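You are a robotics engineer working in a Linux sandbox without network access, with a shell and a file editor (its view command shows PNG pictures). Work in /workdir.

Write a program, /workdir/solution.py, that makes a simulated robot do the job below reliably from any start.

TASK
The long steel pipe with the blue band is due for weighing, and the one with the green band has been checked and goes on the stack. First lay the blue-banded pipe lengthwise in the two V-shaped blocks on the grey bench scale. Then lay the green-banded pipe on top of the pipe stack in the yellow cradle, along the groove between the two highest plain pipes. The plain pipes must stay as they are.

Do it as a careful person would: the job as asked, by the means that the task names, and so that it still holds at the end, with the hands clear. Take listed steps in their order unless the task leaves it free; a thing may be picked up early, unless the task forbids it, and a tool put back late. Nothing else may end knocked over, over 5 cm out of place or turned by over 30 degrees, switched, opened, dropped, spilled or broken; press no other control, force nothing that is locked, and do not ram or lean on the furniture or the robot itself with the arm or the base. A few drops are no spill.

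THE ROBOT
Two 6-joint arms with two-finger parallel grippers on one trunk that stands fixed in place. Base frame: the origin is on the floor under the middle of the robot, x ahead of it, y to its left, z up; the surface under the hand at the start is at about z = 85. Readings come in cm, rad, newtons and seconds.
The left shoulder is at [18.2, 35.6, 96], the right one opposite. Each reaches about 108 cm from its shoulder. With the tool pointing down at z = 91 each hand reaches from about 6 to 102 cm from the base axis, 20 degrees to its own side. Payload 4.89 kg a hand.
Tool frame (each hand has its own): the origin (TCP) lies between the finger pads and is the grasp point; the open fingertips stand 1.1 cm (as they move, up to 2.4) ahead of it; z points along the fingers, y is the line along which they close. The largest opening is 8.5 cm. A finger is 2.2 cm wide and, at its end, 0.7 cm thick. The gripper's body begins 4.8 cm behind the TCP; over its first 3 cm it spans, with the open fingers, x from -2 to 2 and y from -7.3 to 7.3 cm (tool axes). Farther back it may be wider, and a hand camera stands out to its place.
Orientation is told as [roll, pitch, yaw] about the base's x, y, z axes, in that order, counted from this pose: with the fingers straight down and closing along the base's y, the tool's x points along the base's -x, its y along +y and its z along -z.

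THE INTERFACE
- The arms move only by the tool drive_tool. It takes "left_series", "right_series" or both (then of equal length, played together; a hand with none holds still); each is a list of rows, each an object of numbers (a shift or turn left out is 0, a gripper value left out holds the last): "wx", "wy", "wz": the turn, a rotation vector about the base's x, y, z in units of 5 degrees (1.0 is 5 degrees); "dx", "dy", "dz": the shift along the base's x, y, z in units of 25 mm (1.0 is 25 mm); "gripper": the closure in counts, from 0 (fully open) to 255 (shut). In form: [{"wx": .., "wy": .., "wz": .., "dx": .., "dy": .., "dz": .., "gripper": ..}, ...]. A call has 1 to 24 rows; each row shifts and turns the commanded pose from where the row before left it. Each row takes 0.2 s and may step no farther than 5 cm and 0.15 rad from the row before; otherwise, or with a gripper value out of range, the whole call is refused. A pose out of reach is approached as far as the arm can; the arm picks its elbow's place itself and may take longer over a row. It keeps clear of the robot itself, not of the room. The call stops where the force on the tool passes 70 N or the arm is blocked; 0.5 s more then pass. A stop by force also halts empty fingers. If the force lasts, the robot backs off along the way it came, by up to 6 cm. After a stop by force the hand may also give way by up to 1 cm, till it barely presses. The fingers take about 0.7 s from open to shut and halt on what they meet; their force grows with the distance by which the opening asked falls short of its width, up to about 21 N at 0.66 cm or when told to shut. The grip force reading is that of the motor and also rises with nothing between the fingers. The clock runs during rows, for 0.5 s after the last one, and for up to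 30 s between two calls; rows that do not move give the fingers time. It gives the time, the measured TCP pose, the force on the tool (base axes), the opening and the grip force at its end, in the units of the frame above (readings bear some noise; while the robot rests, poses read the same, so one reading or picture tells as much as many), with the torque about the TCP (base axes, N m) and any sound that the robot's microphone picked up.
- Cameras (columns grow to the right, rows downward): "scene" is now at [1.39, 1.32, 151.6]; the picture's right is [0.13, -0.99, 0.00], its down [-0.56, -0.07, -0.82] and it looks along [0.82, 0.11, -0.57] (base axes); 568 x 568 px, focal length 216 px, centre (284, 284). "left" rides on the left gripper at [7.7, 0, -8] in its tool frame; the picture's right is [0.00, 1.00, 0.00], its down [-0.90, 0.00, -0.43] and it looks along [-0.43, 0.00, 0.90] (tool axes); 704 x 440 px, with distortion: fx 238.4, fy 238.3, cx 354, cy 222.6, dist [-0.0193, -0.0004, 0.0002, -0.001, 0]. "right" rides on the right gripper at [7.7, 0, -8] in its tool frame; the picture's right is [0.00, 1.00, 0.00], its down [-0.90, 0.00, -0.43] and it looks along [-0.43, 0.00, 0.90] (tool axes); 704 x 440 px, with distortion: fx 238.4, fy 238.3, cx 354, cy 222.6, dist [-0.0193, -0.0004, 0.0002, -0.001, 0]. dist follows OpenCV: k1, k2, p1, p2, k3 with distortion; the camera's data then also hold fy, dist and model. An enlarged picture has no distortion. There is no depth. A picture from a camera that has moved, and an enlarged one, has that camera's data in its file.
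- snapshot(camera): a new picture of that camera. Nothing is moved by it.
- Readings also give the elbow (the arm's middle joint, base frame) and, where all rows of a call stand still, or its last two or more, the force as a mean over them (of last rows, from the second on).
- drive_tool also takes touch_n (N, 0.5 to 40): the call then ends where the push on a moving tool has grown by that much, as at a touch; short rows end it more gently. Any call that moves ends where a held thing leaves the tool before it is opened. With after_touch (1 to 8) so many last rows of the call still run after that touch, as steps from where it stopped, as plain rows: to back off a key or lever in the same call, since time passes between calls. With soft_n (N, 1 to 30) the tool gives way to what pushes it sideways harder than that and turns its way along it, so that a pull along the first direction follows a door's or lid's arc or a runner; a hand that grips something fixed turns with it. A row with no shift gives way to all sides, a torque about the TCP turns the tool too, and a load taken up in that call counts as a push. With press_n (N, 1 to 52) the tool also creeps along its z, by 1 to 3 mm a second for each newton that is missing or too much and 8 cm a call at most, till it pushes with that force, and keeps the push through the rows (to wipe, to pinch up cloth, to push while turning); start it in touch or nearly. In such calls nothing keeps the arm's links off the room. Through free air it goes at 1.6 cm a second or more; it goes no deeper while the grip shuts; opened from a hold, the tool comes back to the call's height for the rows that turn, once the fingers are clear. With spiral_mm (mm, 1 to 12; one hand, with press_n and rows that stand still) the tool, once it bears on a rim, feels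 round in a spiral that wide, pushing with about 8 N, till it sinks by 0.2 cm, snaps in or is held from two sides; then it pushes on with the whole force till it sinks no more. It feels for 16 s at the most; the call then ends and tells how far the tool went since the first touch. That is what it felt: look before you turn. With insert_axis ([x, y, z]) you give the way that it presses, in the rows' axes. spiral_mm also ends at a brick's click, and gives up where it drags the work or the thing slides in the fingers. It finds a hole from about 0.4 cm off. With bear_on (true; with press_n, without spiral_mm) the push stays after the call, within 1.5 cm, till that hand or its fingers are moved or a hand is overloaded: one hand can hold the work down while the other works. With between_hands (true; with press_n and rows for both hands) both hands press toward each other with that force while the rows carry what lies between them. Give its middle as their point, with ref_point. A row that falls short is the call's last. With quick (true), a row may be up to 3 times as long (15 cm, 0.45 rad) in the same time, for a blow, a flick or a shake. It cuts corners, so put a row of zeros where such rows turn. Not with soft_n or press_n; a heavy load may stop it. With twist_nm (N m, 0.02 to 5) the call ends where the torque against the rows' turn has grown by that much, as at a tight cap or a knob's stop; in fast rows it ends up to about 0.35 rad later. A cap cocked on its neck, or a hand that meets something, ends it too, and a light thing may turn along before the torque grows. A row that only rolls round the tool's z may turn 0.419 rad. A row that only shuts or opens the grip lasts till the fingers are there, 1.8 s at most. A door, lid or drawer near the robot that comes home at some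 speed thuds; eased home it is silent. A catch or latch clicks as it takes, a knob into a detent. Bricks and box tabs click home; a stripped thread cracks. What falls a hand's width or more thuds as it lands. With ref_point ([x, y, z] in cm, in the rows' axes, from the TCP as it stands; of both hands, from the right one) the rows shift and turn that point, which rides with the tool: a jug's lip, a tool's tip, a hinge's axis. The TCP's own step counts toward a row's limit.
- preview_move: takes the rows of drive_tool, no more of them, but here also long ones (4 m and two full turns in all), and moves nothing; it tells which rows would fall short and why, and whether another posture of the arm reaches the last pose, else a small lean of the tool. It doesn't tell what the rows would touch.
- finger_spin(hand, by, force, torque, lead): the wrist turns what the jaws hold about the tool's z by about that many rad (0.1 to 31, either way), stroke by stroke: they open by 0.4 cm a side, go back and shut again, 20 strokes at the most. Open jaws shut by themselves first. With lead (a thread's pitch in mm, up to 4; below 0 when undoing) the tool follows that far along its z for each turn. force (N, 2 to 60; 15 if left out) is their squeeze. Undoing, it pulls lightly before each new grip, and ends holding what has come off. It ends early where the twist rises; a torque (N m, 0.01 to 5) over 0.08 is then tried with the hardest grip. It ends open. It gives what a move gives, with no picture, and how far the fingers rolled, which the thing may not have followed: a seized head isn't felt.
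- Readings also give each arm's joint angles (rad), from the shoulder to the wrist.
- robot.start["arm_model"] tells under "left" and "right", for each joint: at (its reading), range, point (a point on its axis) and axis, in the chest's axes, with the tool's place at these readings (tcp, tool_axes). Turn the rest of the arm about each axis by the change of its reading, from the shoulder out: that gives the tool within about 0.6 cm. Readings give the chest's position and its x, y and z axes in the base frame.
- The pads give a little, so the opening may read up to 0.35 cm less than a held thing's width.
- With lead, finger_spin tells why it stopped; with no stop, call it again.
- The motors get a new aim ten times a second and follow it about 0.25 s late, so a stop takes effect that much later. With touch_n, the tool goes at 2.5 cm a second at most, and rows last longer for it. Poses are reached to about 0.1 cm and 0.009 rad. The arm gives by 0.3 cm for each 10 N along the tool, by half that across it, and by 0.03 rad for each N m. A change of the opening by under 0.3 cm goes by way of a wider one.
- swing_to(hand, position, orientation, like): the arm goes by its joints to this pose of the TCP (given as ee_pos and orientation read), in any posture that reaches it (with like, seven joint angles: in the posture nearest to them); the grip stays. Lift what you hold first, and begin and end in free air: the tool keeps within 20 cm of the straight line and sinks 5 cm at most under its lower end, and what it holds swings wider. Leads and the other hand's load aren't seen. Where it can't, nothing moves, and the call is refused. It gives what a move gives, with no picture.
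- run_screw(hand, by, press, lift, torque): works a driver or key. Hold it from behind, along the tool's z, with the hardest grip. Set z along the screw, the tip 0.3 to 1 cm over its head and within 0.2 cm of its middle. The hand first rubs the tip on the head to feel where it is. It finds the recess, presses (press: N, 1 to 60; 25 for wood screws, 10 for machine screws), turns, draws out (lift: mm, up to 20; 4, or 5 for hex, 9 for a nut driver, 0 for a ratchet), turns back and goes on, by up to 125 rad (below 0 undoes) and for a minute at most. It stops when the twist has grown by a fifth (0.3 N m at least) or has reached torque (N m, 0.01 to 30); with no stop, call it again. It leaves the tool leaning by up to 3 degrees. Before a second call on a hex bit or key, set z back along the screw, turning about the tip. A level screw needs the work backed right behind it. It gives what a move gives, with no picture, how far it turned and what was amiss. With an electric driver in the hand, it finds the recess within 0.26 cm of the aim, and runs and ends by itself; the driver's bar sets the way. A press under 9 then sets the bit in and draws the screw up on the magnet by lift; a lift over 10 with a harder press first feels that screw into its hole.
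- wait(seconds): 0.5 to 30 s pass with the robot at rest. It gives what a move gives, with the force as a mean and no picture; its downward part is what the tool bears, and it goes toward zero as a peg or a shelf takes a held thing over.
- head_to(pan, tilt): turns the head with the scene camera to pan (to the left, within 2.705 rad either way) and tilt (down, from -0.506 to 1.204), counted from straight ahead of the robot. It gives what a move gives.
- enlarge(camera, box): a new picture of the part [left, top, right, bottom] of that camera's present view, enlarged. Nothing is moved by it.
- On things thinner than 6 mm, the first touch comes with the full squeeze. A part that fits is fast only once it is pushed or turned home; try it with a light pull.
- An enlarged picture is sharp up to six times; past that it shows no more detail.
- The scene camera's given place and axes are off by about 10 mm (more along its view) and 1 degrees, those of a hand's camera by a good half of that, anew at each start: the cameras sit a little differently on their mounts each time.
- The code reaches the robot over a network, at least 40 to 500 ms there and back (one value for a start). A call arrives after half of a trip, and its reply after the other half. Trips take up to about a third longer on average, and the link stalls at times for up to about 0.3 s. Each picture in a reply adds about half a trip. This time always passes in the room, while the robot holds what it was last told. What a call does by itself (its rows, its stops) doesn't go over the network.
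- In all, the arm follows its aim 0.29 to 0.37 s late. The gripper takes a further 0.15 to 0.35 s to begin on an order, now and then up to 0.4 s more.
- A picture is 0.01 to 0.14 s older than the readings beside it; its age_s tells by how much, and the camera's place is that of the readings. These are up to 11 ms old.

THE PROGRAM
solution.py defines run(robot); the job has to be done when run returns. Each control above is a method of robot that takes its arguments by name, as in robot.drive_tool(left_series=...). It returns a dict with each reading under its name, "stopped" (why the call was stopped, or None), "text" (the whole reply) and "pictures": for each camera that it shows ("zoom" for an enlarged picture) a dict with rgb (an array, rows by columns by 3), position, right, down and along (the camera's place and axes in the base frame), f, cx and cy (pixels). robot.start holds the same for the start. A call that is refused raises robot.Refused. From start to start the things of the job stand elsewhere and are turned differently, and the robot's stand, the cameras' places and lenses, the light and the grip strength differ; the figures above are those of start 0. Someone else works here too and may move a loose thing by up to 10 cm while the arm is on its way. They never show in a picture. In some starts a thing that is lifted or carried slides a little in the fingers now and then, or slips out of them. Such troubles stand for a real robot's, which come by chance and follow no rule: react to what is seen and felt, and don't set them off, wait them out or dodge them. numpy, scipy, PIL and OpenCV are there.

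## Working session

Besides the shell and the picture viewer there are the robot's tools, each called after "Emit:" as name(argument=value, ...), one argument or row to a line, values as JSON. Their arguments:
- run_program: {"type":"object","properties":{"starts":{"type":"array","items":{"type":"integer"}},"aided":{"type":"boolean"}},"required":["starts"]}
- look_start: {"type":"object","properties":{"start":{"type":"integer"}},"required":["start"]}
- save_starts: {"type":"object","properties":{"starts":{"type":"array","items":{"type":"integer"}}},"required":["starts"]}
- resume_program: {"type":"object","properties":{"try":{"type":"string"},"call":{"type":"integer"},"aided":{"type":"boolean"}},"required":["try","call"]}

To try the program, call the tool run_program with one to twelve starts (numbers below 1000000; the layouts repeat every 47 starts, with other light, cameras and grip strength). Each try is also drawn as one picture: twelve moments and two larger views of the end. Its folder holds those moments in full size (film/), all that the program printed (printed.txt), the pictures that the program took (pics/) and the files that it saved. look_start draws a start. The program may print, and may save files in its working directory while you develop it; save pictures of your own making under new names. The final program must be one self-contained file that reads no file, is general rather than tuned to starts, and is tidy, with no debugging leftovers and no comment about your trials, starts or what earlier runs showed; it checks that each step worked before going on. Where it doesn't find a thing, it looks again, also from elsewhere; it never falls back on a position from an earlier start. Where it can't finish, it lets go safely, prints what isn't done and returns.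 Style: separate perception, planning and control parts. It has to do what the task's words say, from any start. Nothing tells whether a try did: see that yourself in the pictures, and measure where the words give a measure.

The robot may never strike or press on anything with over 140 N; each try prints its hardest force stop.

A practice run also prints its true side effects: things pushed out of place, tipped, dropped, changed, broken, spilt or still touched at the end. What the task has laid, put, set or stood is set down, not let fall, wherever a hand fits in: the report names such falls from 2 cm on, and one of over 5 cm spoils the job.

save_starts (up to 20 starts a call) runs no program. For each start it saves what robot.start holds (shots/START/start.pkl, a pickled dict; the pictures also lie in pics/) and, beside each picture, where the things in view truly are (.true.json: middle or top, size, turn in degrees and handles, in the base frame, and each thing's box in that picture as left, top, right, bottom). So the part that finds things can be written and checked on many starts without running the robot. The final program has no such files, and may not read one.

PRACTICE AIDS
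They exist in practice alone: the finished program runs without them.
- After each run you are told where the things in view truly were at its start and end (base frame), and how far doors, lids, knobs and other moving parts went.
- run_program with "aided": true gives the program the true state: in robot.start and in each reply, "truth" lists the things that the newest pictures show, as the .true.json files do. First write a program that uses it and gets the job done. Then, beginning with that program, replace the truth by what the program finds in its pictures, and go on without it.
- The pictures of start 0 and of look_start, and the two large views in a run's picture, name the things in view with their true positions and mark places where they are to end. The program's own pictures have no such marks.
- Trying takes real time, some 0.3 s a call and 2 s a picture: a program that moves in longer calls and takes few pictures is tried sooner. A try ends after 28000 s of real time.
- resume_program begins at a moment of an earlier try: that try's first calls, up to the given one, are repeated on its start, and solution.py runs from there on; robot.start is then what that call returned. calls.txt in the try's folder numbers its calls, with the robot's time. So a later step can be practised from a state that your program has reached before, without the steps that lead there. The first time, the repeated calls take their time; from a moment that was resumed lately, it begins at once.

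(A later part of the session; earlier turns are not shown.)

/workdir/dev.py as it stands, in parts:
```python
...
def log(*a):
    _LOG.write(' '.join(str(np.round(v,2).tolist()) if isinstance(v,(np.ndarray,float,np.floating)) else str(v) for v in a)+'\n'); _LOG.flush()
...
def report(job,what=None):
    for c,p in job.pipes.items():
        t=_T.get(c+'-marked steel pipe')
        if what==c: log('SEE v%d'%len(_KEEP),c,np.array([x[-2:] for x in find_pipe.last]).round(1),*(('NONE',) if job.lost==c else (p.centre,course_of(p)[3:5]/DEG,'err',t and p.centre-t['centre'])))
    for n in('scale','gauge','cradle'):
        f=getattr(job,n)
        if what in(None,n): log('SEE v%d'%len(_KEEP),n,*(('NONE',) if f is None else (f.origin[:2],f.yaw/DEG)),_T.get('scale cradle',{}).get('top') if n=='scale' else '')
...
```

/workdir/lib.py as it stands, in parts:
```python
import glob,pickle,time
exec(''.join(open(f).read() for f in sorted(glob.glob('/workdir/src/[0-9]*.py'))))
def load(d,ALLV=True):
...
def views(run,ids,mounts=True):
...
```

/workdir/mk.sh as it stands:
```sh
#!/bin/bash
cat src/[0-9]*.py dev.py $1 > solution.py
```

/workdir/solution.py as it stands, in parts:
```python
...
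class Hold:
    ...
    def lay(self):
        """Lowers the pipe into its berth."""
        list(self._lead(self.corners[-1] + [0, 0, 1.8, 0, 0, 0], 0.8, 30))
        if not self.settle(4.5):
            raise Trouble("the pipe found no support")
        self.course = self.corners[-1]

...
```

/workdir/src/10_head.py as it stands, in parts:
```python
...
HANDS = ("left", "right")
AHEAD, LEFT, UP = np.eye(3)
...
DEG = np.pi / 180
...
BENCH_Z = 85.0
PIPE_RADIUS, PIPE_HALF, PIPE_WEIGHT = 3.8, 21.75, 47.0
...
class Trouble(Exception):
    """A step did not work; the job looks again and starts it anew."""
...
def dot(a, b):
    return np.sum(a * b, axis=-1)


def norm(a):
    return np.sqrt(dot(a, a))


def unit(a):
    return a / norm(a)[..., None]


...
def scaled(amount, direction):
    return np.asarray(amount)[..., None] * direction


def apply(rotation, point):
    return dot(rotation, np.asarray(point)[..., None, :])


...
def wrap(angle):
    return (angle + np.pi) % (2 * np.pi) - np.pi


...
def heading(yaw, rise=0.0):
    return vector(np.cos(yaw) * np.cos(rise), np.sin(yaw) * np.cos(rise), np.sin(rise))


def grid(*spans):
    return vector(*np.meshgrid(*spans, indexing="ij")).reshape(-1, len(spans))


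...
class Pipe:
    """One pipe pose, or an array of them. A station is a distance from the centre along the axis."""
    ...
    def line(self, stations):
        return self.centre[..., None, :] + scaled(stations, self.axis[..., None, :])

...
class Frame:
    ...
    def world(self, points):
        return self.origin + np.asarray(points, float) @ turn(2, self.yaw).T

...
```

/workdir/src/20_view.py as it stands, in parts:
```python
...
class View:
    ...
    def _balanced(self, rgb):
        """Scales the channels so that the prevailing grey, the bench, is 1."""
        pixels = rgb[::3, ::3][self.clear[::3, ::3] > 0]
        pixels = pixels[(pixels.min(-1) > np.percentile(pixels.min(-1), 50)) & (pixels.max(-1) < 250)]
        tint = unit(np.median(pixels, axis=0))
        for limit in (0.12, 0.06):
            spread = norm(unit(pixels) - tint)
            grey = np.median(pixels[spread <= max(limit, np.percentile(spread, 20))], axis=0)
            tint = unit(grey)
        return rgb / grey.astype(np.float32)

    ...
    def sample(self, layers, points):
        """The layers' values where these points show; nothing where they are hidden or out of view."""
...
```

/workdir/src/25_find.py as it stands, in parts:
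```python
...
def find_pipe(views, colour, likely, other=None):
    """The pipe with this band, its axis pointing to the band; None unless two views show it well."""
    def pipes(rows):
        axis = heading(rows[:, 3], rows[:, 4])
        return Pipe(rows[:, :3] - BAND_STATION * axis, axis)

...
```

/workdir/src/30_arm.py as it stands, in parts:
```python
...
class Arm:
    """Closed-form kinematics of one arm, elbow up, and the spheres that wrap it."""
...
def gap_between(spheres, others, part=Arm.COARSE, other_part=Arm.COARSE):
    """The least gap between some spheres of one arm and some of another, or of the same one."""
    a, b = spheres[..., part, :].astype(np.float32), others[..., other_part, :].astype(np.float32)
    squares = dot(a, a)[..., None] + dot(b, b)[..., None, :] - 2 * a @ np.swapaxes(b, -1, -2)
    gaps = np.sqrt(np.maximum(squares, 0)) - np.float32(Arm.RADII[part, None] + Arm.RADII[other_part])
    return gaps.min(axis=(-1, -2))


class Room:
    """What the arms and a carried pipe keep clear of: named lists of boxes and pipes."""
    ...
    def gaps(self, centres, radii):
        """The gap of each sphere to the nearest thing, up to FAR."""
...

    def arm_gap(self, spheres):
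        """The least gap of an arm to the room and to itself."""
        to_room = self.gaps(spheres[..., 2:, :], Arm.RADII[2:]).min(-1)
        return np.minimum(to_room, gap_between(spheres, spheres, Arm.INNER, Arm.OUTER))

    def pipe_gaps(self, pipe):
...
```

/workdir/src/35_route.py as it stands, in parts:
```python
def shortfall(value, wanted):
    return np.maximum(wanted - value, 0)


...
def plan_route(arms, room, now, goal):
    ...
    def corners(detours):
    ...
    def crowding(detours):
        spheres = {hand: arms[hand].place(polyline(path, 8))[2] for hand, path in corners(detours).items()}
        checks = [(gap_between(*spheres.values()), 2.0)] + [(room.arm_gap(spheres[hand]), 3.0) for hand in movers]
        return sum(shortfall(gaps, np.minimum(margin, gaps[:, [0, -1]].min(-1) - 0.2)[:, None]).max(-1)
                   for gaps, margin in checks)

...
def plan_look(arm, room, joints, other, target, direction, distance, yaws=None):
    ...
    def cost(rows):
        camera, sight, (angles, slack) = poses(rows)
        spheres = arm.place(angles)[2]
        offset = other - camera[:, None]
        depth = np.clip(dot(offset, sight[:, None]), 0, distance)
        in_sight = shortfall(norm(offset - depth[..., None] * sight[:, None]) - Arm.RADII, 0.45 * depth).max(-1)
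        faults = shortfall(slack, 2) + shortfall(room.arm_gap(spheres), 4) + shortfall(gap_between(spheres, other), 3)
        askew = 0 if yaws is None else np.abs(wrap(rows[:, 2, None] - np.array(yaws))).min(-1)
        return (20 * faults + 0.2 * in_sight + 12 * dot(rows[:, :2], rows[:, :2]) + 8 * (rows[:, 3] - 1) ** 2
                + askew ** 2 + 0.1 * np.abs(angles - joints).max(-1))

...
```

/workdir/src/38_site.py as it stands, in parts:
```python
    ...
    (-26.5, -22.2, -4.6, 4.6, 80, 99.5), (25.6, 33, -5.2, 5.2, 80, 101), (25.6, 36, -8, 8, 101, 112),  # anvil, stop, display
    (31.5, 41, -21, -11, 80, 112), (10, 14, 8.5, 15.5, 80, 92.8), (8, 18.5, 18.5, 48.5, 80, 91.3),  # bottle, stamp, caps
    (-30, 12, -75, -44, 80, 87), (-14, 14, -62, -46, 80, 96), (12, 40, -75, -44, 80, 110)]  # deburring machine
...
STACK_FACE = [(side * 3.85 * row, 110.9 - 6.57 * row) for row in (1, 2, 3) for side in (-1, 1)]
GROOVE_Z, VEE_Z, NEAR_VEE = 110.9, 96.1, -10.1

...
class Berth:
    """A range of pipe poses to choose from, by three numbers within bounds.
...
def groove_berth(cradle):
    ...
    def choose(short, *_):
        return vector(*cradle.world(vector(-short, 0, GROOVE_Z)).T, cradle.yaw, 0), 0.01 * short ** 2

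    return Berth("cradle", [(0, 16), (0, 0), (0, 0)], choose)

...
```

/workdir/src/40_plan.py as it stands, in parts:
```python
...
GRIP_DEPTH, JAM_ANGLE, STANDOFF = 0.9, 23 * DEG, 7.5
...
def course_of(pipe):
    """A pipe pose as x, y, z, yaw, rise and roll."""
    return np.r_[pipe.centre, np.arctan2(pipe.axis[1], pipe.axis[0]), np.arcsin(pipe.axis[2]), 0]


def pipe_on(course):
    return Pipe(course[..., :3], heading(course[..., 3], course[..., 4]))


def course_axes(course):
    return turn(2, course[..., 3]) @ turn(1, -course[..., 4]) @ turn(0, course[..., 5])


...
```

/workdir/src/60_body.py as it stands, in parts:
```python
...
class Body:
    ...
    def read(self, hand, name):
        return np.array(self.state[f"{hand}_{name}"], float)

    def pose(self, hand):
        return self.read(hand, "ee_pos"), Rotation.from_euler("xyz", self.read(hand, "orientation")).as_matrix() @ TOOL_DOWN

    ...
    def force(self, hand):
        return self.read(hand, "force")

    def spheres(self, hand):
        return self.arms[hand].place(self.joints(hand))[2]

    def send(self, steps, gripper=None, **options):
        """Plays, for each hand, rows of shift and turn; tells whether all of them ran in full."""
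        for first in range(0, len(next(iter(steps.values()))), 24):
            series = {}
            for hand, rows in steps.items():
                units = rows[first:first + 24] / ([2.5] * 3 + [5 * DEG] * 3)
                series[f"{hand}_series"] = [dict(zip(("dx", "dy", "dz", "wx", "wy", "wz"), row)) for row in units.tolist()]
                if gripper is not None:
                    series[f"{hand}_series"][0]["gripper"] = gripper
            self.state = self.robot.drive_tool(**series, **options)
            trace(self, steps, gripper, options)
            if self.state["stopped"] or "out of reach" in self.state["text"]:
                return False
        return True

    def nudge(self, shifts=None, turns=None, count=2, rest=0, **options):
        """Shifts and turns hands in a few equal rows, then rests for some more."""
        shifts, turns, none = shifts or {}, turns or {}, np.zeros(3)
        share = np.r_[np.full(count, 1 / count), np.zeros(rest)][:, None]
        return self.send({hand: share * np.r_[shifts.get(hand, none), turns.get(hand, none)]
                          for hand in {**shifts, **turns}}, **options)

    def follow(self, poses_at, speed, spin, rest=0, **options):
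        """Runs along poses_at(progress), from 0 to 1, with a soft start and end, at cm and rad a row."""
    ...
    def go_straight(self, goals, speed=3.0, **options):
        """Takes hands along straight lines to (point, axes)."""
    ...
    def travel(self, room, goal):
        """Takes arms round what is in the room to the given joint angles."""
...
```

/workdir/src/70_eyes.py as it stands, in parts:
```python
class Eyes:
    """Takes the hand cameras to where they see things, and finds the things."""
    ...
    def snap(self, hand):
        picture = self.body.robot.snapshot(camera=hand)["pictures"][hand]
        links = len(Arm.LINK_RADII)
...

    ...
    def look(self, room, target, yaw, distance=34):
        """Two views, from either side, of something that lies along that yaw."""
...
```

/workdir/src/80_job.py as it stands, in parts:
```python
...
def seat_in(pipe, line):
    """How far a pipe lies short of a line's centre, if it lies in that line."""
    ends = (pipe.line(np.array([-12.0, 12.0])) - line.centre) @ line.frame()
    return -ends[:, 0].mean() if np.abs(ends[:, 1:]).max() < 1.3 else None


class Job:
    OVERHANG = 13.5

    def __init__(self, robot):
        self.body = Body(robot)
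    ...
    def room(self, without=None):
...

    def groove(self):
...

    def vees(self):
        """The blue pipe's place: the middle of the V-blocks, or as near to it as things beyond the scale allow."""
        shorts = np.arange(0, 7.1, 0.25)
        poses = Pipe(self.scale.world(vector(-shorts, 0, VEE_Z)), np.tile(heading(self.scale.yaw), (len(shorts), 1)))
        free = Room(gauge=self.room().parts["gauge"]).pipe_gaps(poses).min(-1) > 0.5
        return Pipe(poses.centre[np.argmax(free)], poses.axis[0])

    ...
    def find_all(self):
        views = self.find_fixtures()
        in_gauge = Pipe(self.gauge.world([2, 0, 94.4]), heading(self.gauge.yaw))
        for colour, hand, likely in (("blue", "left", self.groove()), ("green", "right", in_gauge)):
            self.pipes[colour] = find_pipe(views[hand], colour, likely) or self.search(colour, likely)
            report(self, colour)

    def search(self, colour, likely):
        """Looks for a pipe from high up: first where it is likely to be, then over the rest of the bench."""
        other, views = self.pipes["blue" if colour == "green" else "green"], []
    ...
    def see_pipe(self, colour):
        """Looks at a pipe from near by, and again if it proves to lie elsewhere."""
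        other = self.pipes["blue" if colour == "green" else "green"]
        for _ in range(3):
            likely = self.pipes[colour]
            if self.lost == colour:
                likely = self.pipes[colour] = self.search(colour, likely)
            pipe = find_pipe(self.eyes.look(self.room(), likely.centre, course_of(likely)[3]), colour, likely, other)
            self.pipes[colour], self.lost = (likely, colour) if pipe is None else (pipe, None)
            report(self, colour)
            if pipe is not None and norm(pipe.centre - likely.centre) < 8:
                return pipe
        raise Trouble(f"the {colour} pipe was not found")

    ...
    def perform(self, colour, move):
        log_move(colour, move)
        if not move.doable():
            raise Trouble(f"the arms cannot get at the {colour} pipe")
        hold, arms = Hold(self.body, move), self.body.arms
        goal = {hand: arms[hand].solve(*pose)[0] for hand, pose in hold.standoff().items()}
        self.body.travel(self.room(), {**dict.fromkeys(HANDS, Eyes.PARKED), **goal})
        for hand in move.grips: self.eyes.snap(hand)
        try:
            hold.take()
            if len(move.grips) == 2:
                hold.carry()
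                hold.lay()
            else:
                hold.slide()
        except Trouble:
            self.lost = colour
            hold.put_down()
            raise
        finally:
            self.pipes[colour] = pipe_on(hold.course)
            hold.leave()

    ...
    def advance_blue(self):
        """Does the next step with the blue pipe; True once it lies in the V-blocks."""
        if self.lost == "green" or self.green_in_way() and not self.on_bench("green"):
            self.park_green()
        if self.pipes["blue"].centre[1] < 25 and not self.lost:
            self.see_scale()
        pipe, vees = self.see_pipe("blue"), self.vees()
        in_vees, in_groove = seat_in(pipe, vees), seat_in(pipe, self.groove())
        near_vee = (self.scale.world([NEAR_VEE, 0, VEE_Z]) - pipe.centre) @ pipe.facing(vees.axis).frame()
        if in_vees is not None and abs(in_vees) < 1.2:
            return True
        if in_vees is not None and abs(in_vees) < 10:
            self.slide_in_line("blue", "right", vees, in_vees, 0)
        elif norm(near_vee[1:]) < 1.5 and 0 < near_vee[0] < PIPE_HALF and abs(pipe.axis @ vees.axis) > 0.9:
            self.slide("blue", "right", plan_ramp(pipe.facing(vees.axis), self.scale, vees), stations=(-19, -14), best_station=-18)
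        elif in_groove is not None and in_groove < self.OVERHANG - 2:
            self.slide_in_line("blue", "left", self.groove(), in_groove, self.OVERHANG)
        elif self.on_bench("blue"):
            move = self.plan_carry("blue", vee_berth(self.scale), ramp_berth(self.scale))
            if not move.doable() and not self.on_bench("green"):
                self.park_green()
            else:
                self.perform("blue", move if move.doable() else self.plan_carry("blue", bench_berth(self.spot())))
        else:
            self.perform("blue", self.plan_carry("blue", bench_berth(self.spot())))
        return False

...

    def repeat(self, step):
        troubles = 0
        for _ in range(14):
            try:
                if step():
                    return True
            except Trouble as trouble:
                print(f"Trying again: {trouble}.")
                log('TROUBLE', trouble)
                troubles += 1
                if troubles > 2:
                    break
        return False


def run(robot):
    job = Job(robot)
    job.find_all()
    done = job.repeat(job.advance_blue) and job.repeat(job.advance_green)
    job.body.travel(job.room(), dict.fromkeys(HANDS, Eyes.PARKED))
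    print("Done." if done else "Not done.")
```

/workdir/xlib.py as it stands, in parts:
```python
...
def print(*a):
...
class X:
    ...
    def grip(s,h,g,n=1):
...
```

```bash
cd /workdir; python3 - <<'E'
import re
def sub(f,a,b):
    s=open('src/'+f).read(); assert s.count(a)==1,(f,a,s.count(a)); open('src/'+f,'w').write(s.replace(a,b))
# A: white balance on the bench only
sub('20_view.py','''        pixels = rgb[::3, ::3][self.clear[::3, ::3] > 0]
''','''        spots = grid(np.arange(30, 112, 0.7), np.arange(-95, 95, 0.7), [BENCH_Z])
        seen = (self.sample(self.clear, spots) > 0) & (unit(spots - self.origin)[:, 2] < -0.5)
        pixels = self.sample(rgb, spots[seen]) if seen.sum() > 500 else rgb[self.clear > 0]
''')
# B: margins part by part
sub('35_route.py','''        checks = [(gap_between(*spheres.values()), 2.0)] + [(room.arm_gap(spheres[hand]), 3.0) for hand in movers]
''','''        checks = [(gap_between(*spheres.values()), 2.0)]
        checks += [(gaps, 3.0) for hand in movers for gaps in room.arm_gaps(spheres[hand])]
''')
sub('35_route.py','shortfall(room.arm_gap(spheres), 4) + shortfall(gap_between(spheres, other), 3)','shortfall(room.arm_gaps(spheres).min(0), 4) + shortfall(gap_between(spheres, other), 3)')
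sub('30_arm.py','''    def arm_gap(self, spheres):
        """The least gap of an arm to the room and to itself."""
        to_room = self.gaps(spheres[..., 2:, :], Arm.RADII[2:]).min(-1)
        return np.minimum(to_room, gap_between(spheres, spheres, Arm.INNER, Arm.OUTER))
''','''    def arm_gaps(self, spheres):
        """The least gaps of an arm to each part of the room, and to itself."""
        to_parts = [Room(part=part).gaps(spheres[..., 2:, :], Arm.RADII[2:]).min(-1) for part in self.parts.values()]
        return np.array(to_parts + [gap_between(spheres, spheres, Arm.INNER, Arm.OUTER)])
''')
# G, H
sub('38_site.py','(31.5, 41, -21, -11, 80, 112)','(33.1, 41, -21, -11, 80, 112)')
sub('38_site.py','''0.01 * short ** 2

    return Berth("cradle", [(0, 16), (0, 0), (0, 0)], choose)''','''0.04 * (short - OVERHANG) ** 2

    return Berth("cradle", [(0, OVERHANG + 1), (0, 0), (0, 0)], choose)''')
sub('38_site.py','GROOVE_Z, VEE_Z, NEAR_VEE = 110.9, 96.1, -10.1','GROOVE_Z, GAUGE_Z, VEE_Z, NEAR_VEE, OVERHANG = 110.9, 94.4, 96.1, -10.1, 13.5')
sub('60_body.py','''            self.state = self.robot.drive_tool(**series, **options)
''','''            try:
                self.state = self.robot.drive_tool(**series, **options)
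            except self.robot.Refused as refusal:
                raise Trouble(f"a move was refused ({refusal})") from refusal
''')
E
cat > src/65_hold.py <<'E'


class Hold:
    """One hand, or both, taking a pipe, leading it and leaving it."""

    def __init__(self, body, move):
        self.body, self.grips, self.corners = body, move.grips, move.corners.copy()
        self.torque = 2.9 if len(self.grips) == 2 else 1.8
        self.turned = dict.fromkeys(self.grips, 0.0)
        self.course, self.seats, self.passed = self.corners[0], {}, []

    def standoff(self):
        return {hand: grip.pose(self.corners[0], back=STANDOFF) for hand, grip in self.grips.items()}

    def tool_z(self, hand):
        return self.body.pose(hand)[1][:, 2]

    def holders(self):
        return [hand for hand in self.grips if 6.5 < self.body.read(hand, "opening") and self.turned[hand]]

    def weight(self):
        return -sum(self.body.force(hand)[2] for hand in self.grips)

    def imbalance(self):
        """How far along the pipe its weight acts from where its centre is thought to be."""
        pipe = pipe_on(self.course)
        moment = sum(np.cross(self.body.pose(hand)[0] - pipe.centre, self.body.force(hand))
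                     + 100 * self.body.read(hand, "wrist_torque") for hand in self.grips)
        return moment @ np.cross(UP, pipe.axis) / PIPE_WEIGHT

    # ---- taking ----

    def take(self):
        if not self.body.go_straight(self.standoff(), rest=2, gripper=0):
            raise Trouble("the hands did not get over the pipe")
        for hand in self.grips:
            self._straddle(hand)
        self.body.nudge(dict.fromkeys(self.grips, np.zeros(3)), count=5, gripper=255)
        if not all(6.9 < self.body.read(hand, "opening") < 8.2 for hand in self.grips):
            raise Trouble("the jaws did not shut on the pipe")
        for _ in range(3):
            across = {hand: self.body.pose(hand)[1][:, 1] for hand in self.grips}
            pushes = {hand: self.body.force(hand) @ across[hand] for hand in self.grips}
            if max(map(abs, pushes.values())) < 4:
                break
            self.body.nudge({hand: 0.015 * pushes[hand] * across[hand] for hand in self.grips}, count=1, rest=2)
        self._anchor()
        self._twist(dict.fromkeys(self.grips, (14 + 2.2 * self.torque) * DEG), count=6)
        if not self._tighten(8):
            raise Trouble("the jaws did not jam on the pipe")

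    def _straddle(self, hand):
        """Lowers the open hand till its palm touches, edging aside where a finger meets the pipe's flank."""
        body, before = self.body, np.inf
        seat, axes = self.grips[hand].pose(self.corners[0])
        for _ in range(7):
            left = (seat - body.pose(hand)[0]) @ axes[:, 2]
            strides = np.r_[np.full(int(max(left - 1.0, 0) / 0.5), 0.5), np.full(21, 0.17)]
            if body.send({hand: scaled(strides, np.r_[axes[:, 2], 0, 0, 0])}, touch_n=6):
                raise Trouble("the hand found no pipe")
            left, sideways = (seat - body.pose(hand)[0]) @ axes[:, 2], body.force(hand) @ axes[:, 1]
            if left < 0.4 or left < 1.4 and abs(left - before) < 0.2:
                pressed = max(-body.force(hand) @ axes[:, 2], 0)
                body.nudge({hand: -(0.15 + 0.005 * pressed) * axes[:, 2]}, count=1, rest=2)
                return
            aside, before = 0.45 if left > 1.4 else 0.2, left
            body.nudge({hand: aside * np.sign(sideways) * axes[:, 1] - 0.4 * axes[:, 2]})
        raise Trouble("the fingers did not get round the pipe")

    def _anchor(self):
        """Takes the pipe's place from where the hands have found it, and notes where they sit on it."""
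        start, points = self.corners[0], {hand: self.body.pose(hand)[0] for hand in self.grips}
        misses = [points[hand] + 0.15 * self.tool_z(hand) - grip.pose(start)[0] for hand, grip in self.grips.items()]
        stations = [grip.station for grip in self.grips.values()]
        slope = (misses[0] - misses[-1]) / (stations[0] - stations[-1]) if len(stations) == 2 else np.zeros(3)
        pipe = pipe_on(start)
        shift = course_of(Pipe(pipe.centre + misses[0] - stations[0] * slope, unit(pipe.axis + slope))) - start
        shift[3] = wrap(shift[3])
        self.corners[:len(stations)] += shift
        self.seats = {hand: (point - start[:3]) @ course_axes(start) for hand, point in points.items()}

    def _twist(self, angles, count=1):
        turns = {hand: angle * np.sign(self.grips[hand].twist) * self.tool_z(hand) for hand, angle in angles.items()}
        self.body.nudge(turns=turns, count=count, rest=2)
        for hand, angle in angles.items():
            self.turned[hand] += angle

    def _lack(self, hand):
        return self.torque + np.sign(self.grips[hand].twist) * self.body.read(hand, "wrist_torque") @ self.tool_z(hand)

    def _tighten(self, tries, slack=0.7):
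        """Turns each hand on, or back, till its jaws jam with about the wanted torque."""
        for _ in range(tries):
            lacks = {hand: self._lack(hand) for hand in self.grips}
            if all(-1 - slack < lack < slack for lack in lacks.values()):
                return True
            self._twist({hand: DEG * np.clip(lack * (1.6 if lack > 0 else 0.25), -1.5, 2.8) for hand, lack in lacks.items()})
        return False

    # ---- leading ----

    def _poses(self, course):
        axes = course_axes(course)
        return {hand: (course[..., :3] + apply(axes, seat), axes) for hand, seat in self.seats.items()}

    def _misses(self, course):
        return {hand: point - self.body.pose(hand)[0] for hand, (point, _) in self._poses(course).items()}

    def _lead(self, there, speed, rest=0):
        """Leads the pipe on to a course.

        A jolt, as from a pipe that slides in the fingers, stops the arms and slackens the jam: they
        tighten it and go on. Two stops at one place mean that something is in the way.
        """
        stops = []
        while True:
            here = self.course
            ran = self.body.follow(lambda progress: self._poses(here + scaled(progress, there - here)), speed, 0.1, rest)
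            way = np.linspace(here, there, 200)
            self.course = there if ran else way[np.argmin(sum(dot(miss, miss) for miss in self._misses(way).values()))]
            self._tighten(2, 1.2 if ran else 0.7)
            if len(self.holders()) < len(self.grips):
                raise Trouble("the pipe slipped out of a hand")
            if ran:
                return
            if len(stops) > 3 or stops and norm(self.course[:3] - stops[-1]) < 3:
                raise Trouble("the pipe's way is blocked")
            stops.append(self.course[:3])
            self._meet(0.6)

    def _meet(self, within):
        """Makes up for the arms' sag, so that the pipe lies as planned."""
        axis = pipe_on(self.course).axis
        shifts = {hand: np.clip(miss - (miss @ axis) * axis, -1.5, 1.5) for hand, miss in self._misses(self.course).items()}
        if max(map(norm, shifts.values())) > within:
            self.body.nudge(shifts)

    @staticmethod
    def _raised(low, high, height):
        return low + (high - low) * min(height / (high[2] - low[2]), 1)

    def carry(self):
        """Tries the pipe's weight just off its rest, then brings it to its berth."""
        self.passed = [self.corners[0], self._raised(*self.corners[:2], 3.0)]
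        self._lead(self.passed[-1], 0.8, rest=2)
        log('  LIFT', self.weight(), self.imbalance())
        if abs(self.weight() - PIPE_WEIGHT) > 15 or abs(self.imbalance()) > 4:
            raise Trouble("the pipe does not hang as it should")
        self._meet(0.5)
        for corner in self.corners[1:-1]:
            if norm(corner[:3] - self.course[:3]) > 0.7:
                self._lead(corner, 3.5)
                self.passed.append(corner)
        self._lay(self.corners[-1])

    def _lay(self, berth):
        self._meet(0.4)
        self._lead(self._raised(berth, self.course, 1.8), 1.2, rest=2)
        if not self.settle(3.3):
            raise Trouble("the pipe found no support")
        self.course, self.passed = berth, []

    def slide(self):
        """Leads a pipe that stays on its rest, in short strides."""
        for corner in self.corners[1:]:
            for there in np.linspace(self.course, corner, int(norm(corner[:3] - self.course[:3]) / 5) + 2)[1:]:
                self._lead(there, 0.6, rest=2)
                self._tighten(2)
                if abs(sum(self.body.force(hand) for hand in self.grips) @ pipe_on(self.course).axis) > 42:
                    raise Trouble("the pipe sticks")
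        way = unit(self.corners[-1, :3] - self.corners[-2, :3])
        self.body.nudge({hand: np.clip(miss @ way + 0.2, 0, 1.5) * way for hand, miss in self._misses(self.course).items()}, rest=2)
        self.settle(1.5)

    # ---- leaving ----

    def settle(self, depth, stride=0.6):
        """Gives way to the forces, and sinks, till the pipe's rest has taken it over."""
        axis, hands = pipe_on(self.course).axis, self.holders()
        floors = {hand: self.body.pose(hand)[0][2] - depth for hand in hands}
        for _ in range(int(7 + depth / stride)):
            pushes = {hand: self.body.force(hand) - 0.6 * (self.body.force(hand) @ axis) * axis for hand in hands}
            if all(norm(push) < 7 for push in pushes.values()) and self.weight() < 8:
                return True
            if any(self.body.pose(hand)[0][2] < floors[hand] for hand in hands):
                return False
            hanging = self.weight() > 20 * len(hands)
            gains = np.array([0.012, 0.012, 0.1 * stride if hanging else 0.04 * stride])
            self.body.nudge({hand: np.clip(gains * push, -stride, stride) for hand, push in pushes.items()}, count=1, rest=2)
        return self.weight() < 25

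    def put_down(self):
        """Takes the pipe back the way it came if both hands hold it, else lowers it onto what is below."""
        try:
            if self.passed and len(self.holders()) == 2:
                for corner in self.passed[:0:-1]:
                    self._lead(corner, 2.5)
                return self._lay(self.passed[0])
        except Trouble as trouble:
            print(f"Putting the pipe down where it is: {trouble}.")
        self.settle(26, 1.6)

    def leave(self):
        """Turns back, opens and draws the hands away."""
        if self.holders():
            self._twist({hand: -min(self.turned[hand], JAM_ANGLE + 3 * DEG) for hand in self.holders()}, count=4)
        self.body.nudge(dict.fromkeys(self.grips, np.zeros(3)), count=5, gripper=0)
        self.body.nudge({hand: -STANDOFF * self.tool_z(hand) for hand in self.grips}, count=7, rest=2)
E
python3 - <<'E'
def sub(f,a,b):
    s=open('/workdir/src/'+f).read(); assert s.count(a)==1,(f,a,s.count(a)); open('/workdir/src/'+f,'w').write(s.replace(a,b))
f='80_job.py'
sub(f,'''    return -ends[:, 0].mean() if np.abs(ends[:, 1:]).max() < 1.3 else None


class Job:
    OVERHANG = 13.5

''','''    return -ends[:, 0].mean() if (np.abs(ends) < [30, 1.4, 1.9]).all() else None


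def rested(pipe, lines):
    """The pipe at the exact height of the level rest it is seen to lie on: one of some lines, or the bench."""
    heights = [line.centre[2] for line in lines if seat_in(pipe, line) is not None]
    if np.abs(pipe.line(np.array([-12.0, 12.0]))[:, 2] - BENCH_Z - PIPE_RADIUS).max() < 1.0:
        heights.append(BENCH_Z + PIPE_RADIUS)
    return Pipe(np.r_[pipe.centre[:2], heights[0]], unit(pipe.axis * [1, 1, 0])) if heights else pipe


class Job:
''')
sub(f,'''    def vees(self):''','''    def in_gauge(self):
        return Pipe(self.gauge.world([2, 0, GAUGE_Z]), heading(self.gauge.yaw))

    def vees(self):''')
sub(f,'''        in_gauge = Pipe(self.gauge.world([2, 0, 94.4]), heading(self.gauge.yaw))
''','')
sub(f,'("green", "right", in_gauge)','("green", "right", self.in_gauge())')
sub(f,'''        for _ in range(3):
            likely = self.pipes[colour]
''','''        for attempt in range(3):
            likely = self.pipes[colour]
''')
sub(f,'''            pipe = find_pipe(self.eyes.look(self.room(), likely.centre, course_of(likely)[3]), colour, likely, other)
            self.pipes[colour], self.lost = (likely, colour) if pipe is None else (pipe, None)
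            report(self, colour)
            if pipe is not None and norm(pipe.centre - likely.centre) < 8:
                return pipe
''','''            views = self.eyes.look(self.room(), likely.centre, course_of(likely)[3] + 0.3 * attempt, 34 + 3 * attempt)
            pipe = find_pipe(views, colour, likely, other)
            self.pipes[colour], self.lost = (likely, colour) if pipe is None else (pipe, None)
            report(self, colour)
            if pipe is not None and norm(pipe.centre - likely.centre) < 8:
                self.pipes[colour] = rested(pipe, [self.groove(), self.in_gauge(), self.vees()])
                return self.pipes[colour]
''')
sub(f,'''                hold.carry()
                hold.lay()
''','''                hold.carry()
''')
sub(f,'''        for hand in move.grips: self.eyes.snap(hand)
''','')
sub(f,'self.OVERHANG - 2','OVERHANG - 2')
sub(f,'in_groove, self.OVERHANG)','in_groove, OVERHANG)')
s=open('/workdir/src/'+f).read()
s=s[:s.index('    def repeat(self, step):')]+'''    def repeat(self, step):
        """Does a step again and again till it reports its aim reached; gives up after some troubles."""
        troubles = 0
        for _ in range(18):
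            try:
                if step():
                    return
            except Trouble as trouble:
                log('TROUBLE', trouble)
                troubles += 1
                if troubles > 4:
                    raise
                print(f"Looking again: {trouble}.")
        raise Trouble("the steps did not lead to the end")

    def rest(self):
        try:
            self.body.travel(self.room(), dict.fromkeys(HANDS, Eyes.PARKED))
        except Trouble as trouble:
            print(f"The arms stay where they are: {trouble}.")


def run(robot):
    job = Job(robot)
    steps = [(job.find_all, "neither pipe has been laid"),
             (job.advance_blue, "the blue pipe is not on the scale and the green one is not on the stack"),
             (job.advance_green, "the green pipe is not on the stack"),
             (job.advance_blue, "the blue pipe was not seen to lie on the scale at the end")]
    for step, undone in steps:
        try:
            job.repeat(step)
        except Trouble as trouble:
            print(f"Not done: {undone}, because {trouble}.")
            break
    else:
        print("Done: the blue pipe lies in the scale's V-blocks and the green one on the stack.")
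    job.rest()
'''
s=s.replace('''            report(self, colour)

    def search''','''            report(self, colour)
        return True

    def search''')
open('/workdir/src/'+f,'w').write(s)
E
cat t5.py | head -30; python3 - <<E
from lib import *
for run,ids in(('runs/019_start10',[17,18]),('runs/019_start19',[17,18]),('runs/019_start27',[11,12]),('runs/019_start27',[56,57])):
    V=views(run,ids); c='green' if ids[0]>50 else 'blue'; t=np.array(V[-1].T[c+'-marked steel pipe']['centre'])
    t0=time.time(); p=find_pipe(V,c,Pipe(t,AHEAD)); print(np.round(find_pipe.last,2).tolist(),p and (p.centre-t).round(2),time.time()-t0)
E
```

```text
exec(open('t3.py').read().split("if __name__")[0]); exec(open('dbg.py').read()); search=xsearch
for n in map(int,sys.argv[2:]):
    scale,gauge,cradle,blue,green=site(n); room=furnish(scale,gauge,cradle)
    spot=np.array([47,cradle.origin[1]-38]); bp=Pipe(np.r_[spot,88.8],LEFT)
    if sys.argv[1]=='4': t0=time.time(); m=plan_carry(arms,room,bp,groove_berth(cradle)); show(f'{n} T4 {cradle.origin[:2]}',m,t0)
    if sys.argv[1]=='2':
        t0=time.time(); m=plan_carry(arms,room.changed(green=[green]),bp,vee_berth(scale)); show(f'{n} T2 {scale.origin[:2]}',m,t0)
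        if search.last[0][0]>0.1:
            t0=time.time(); m=plan_carry(arms,room.changed(green=[green]),bp,ramp_berth(scale)); show(f'{n}   S2',m,t0)
[[1.0, 1.0], [0.9, 0.93], [0.86, 0.88]] [ 0.11  0.23 -0.18] 0.5450313091278076
[[0.97, 1.0], [0.87, 0.94], [0.86, 0.88]] [0.21 0.19 0.09] 0.546919584274292
[[1.0, 1.0], [0.89, 0.99], [0.88, 0.91]] [-0.19  0.2  -0.13] 0.5470504760742188
[[0.95, 0.98], [0.86, 0.93], [0.84, 0.88]] [-0.07  0.01  0.78] 0.5416171550750732
```

```bash
cd /workdir; python3 - <<'E'
def sub(f,a,b):
    s=open('/workdir/src/'+f).read(); assert s.count(a)==1,(f,a,s.count(a)); open('/workdir/src/'+f,'w').write(s.replace(a,b))
sub('80_job.py','''        if self.pipes["blue"].centre[1] < 25 and not self.lost:
''','''        if self.lost == "blue":
            self.see_pipe("blue")
        if self.pipes["blue"].centre[1] < 25:
''')
sub('65_hold.py','''            if all(norm(push) < 7 for push in pushes.values()) and self.weight() < 8:''','''            if not hands or max(map(norm, pushes.values())) < 7 and self.weight() < 8:''')
E
./mk.sh; python3 -c "import solution"; rm -f log.txt
```

```text
(no output)
```

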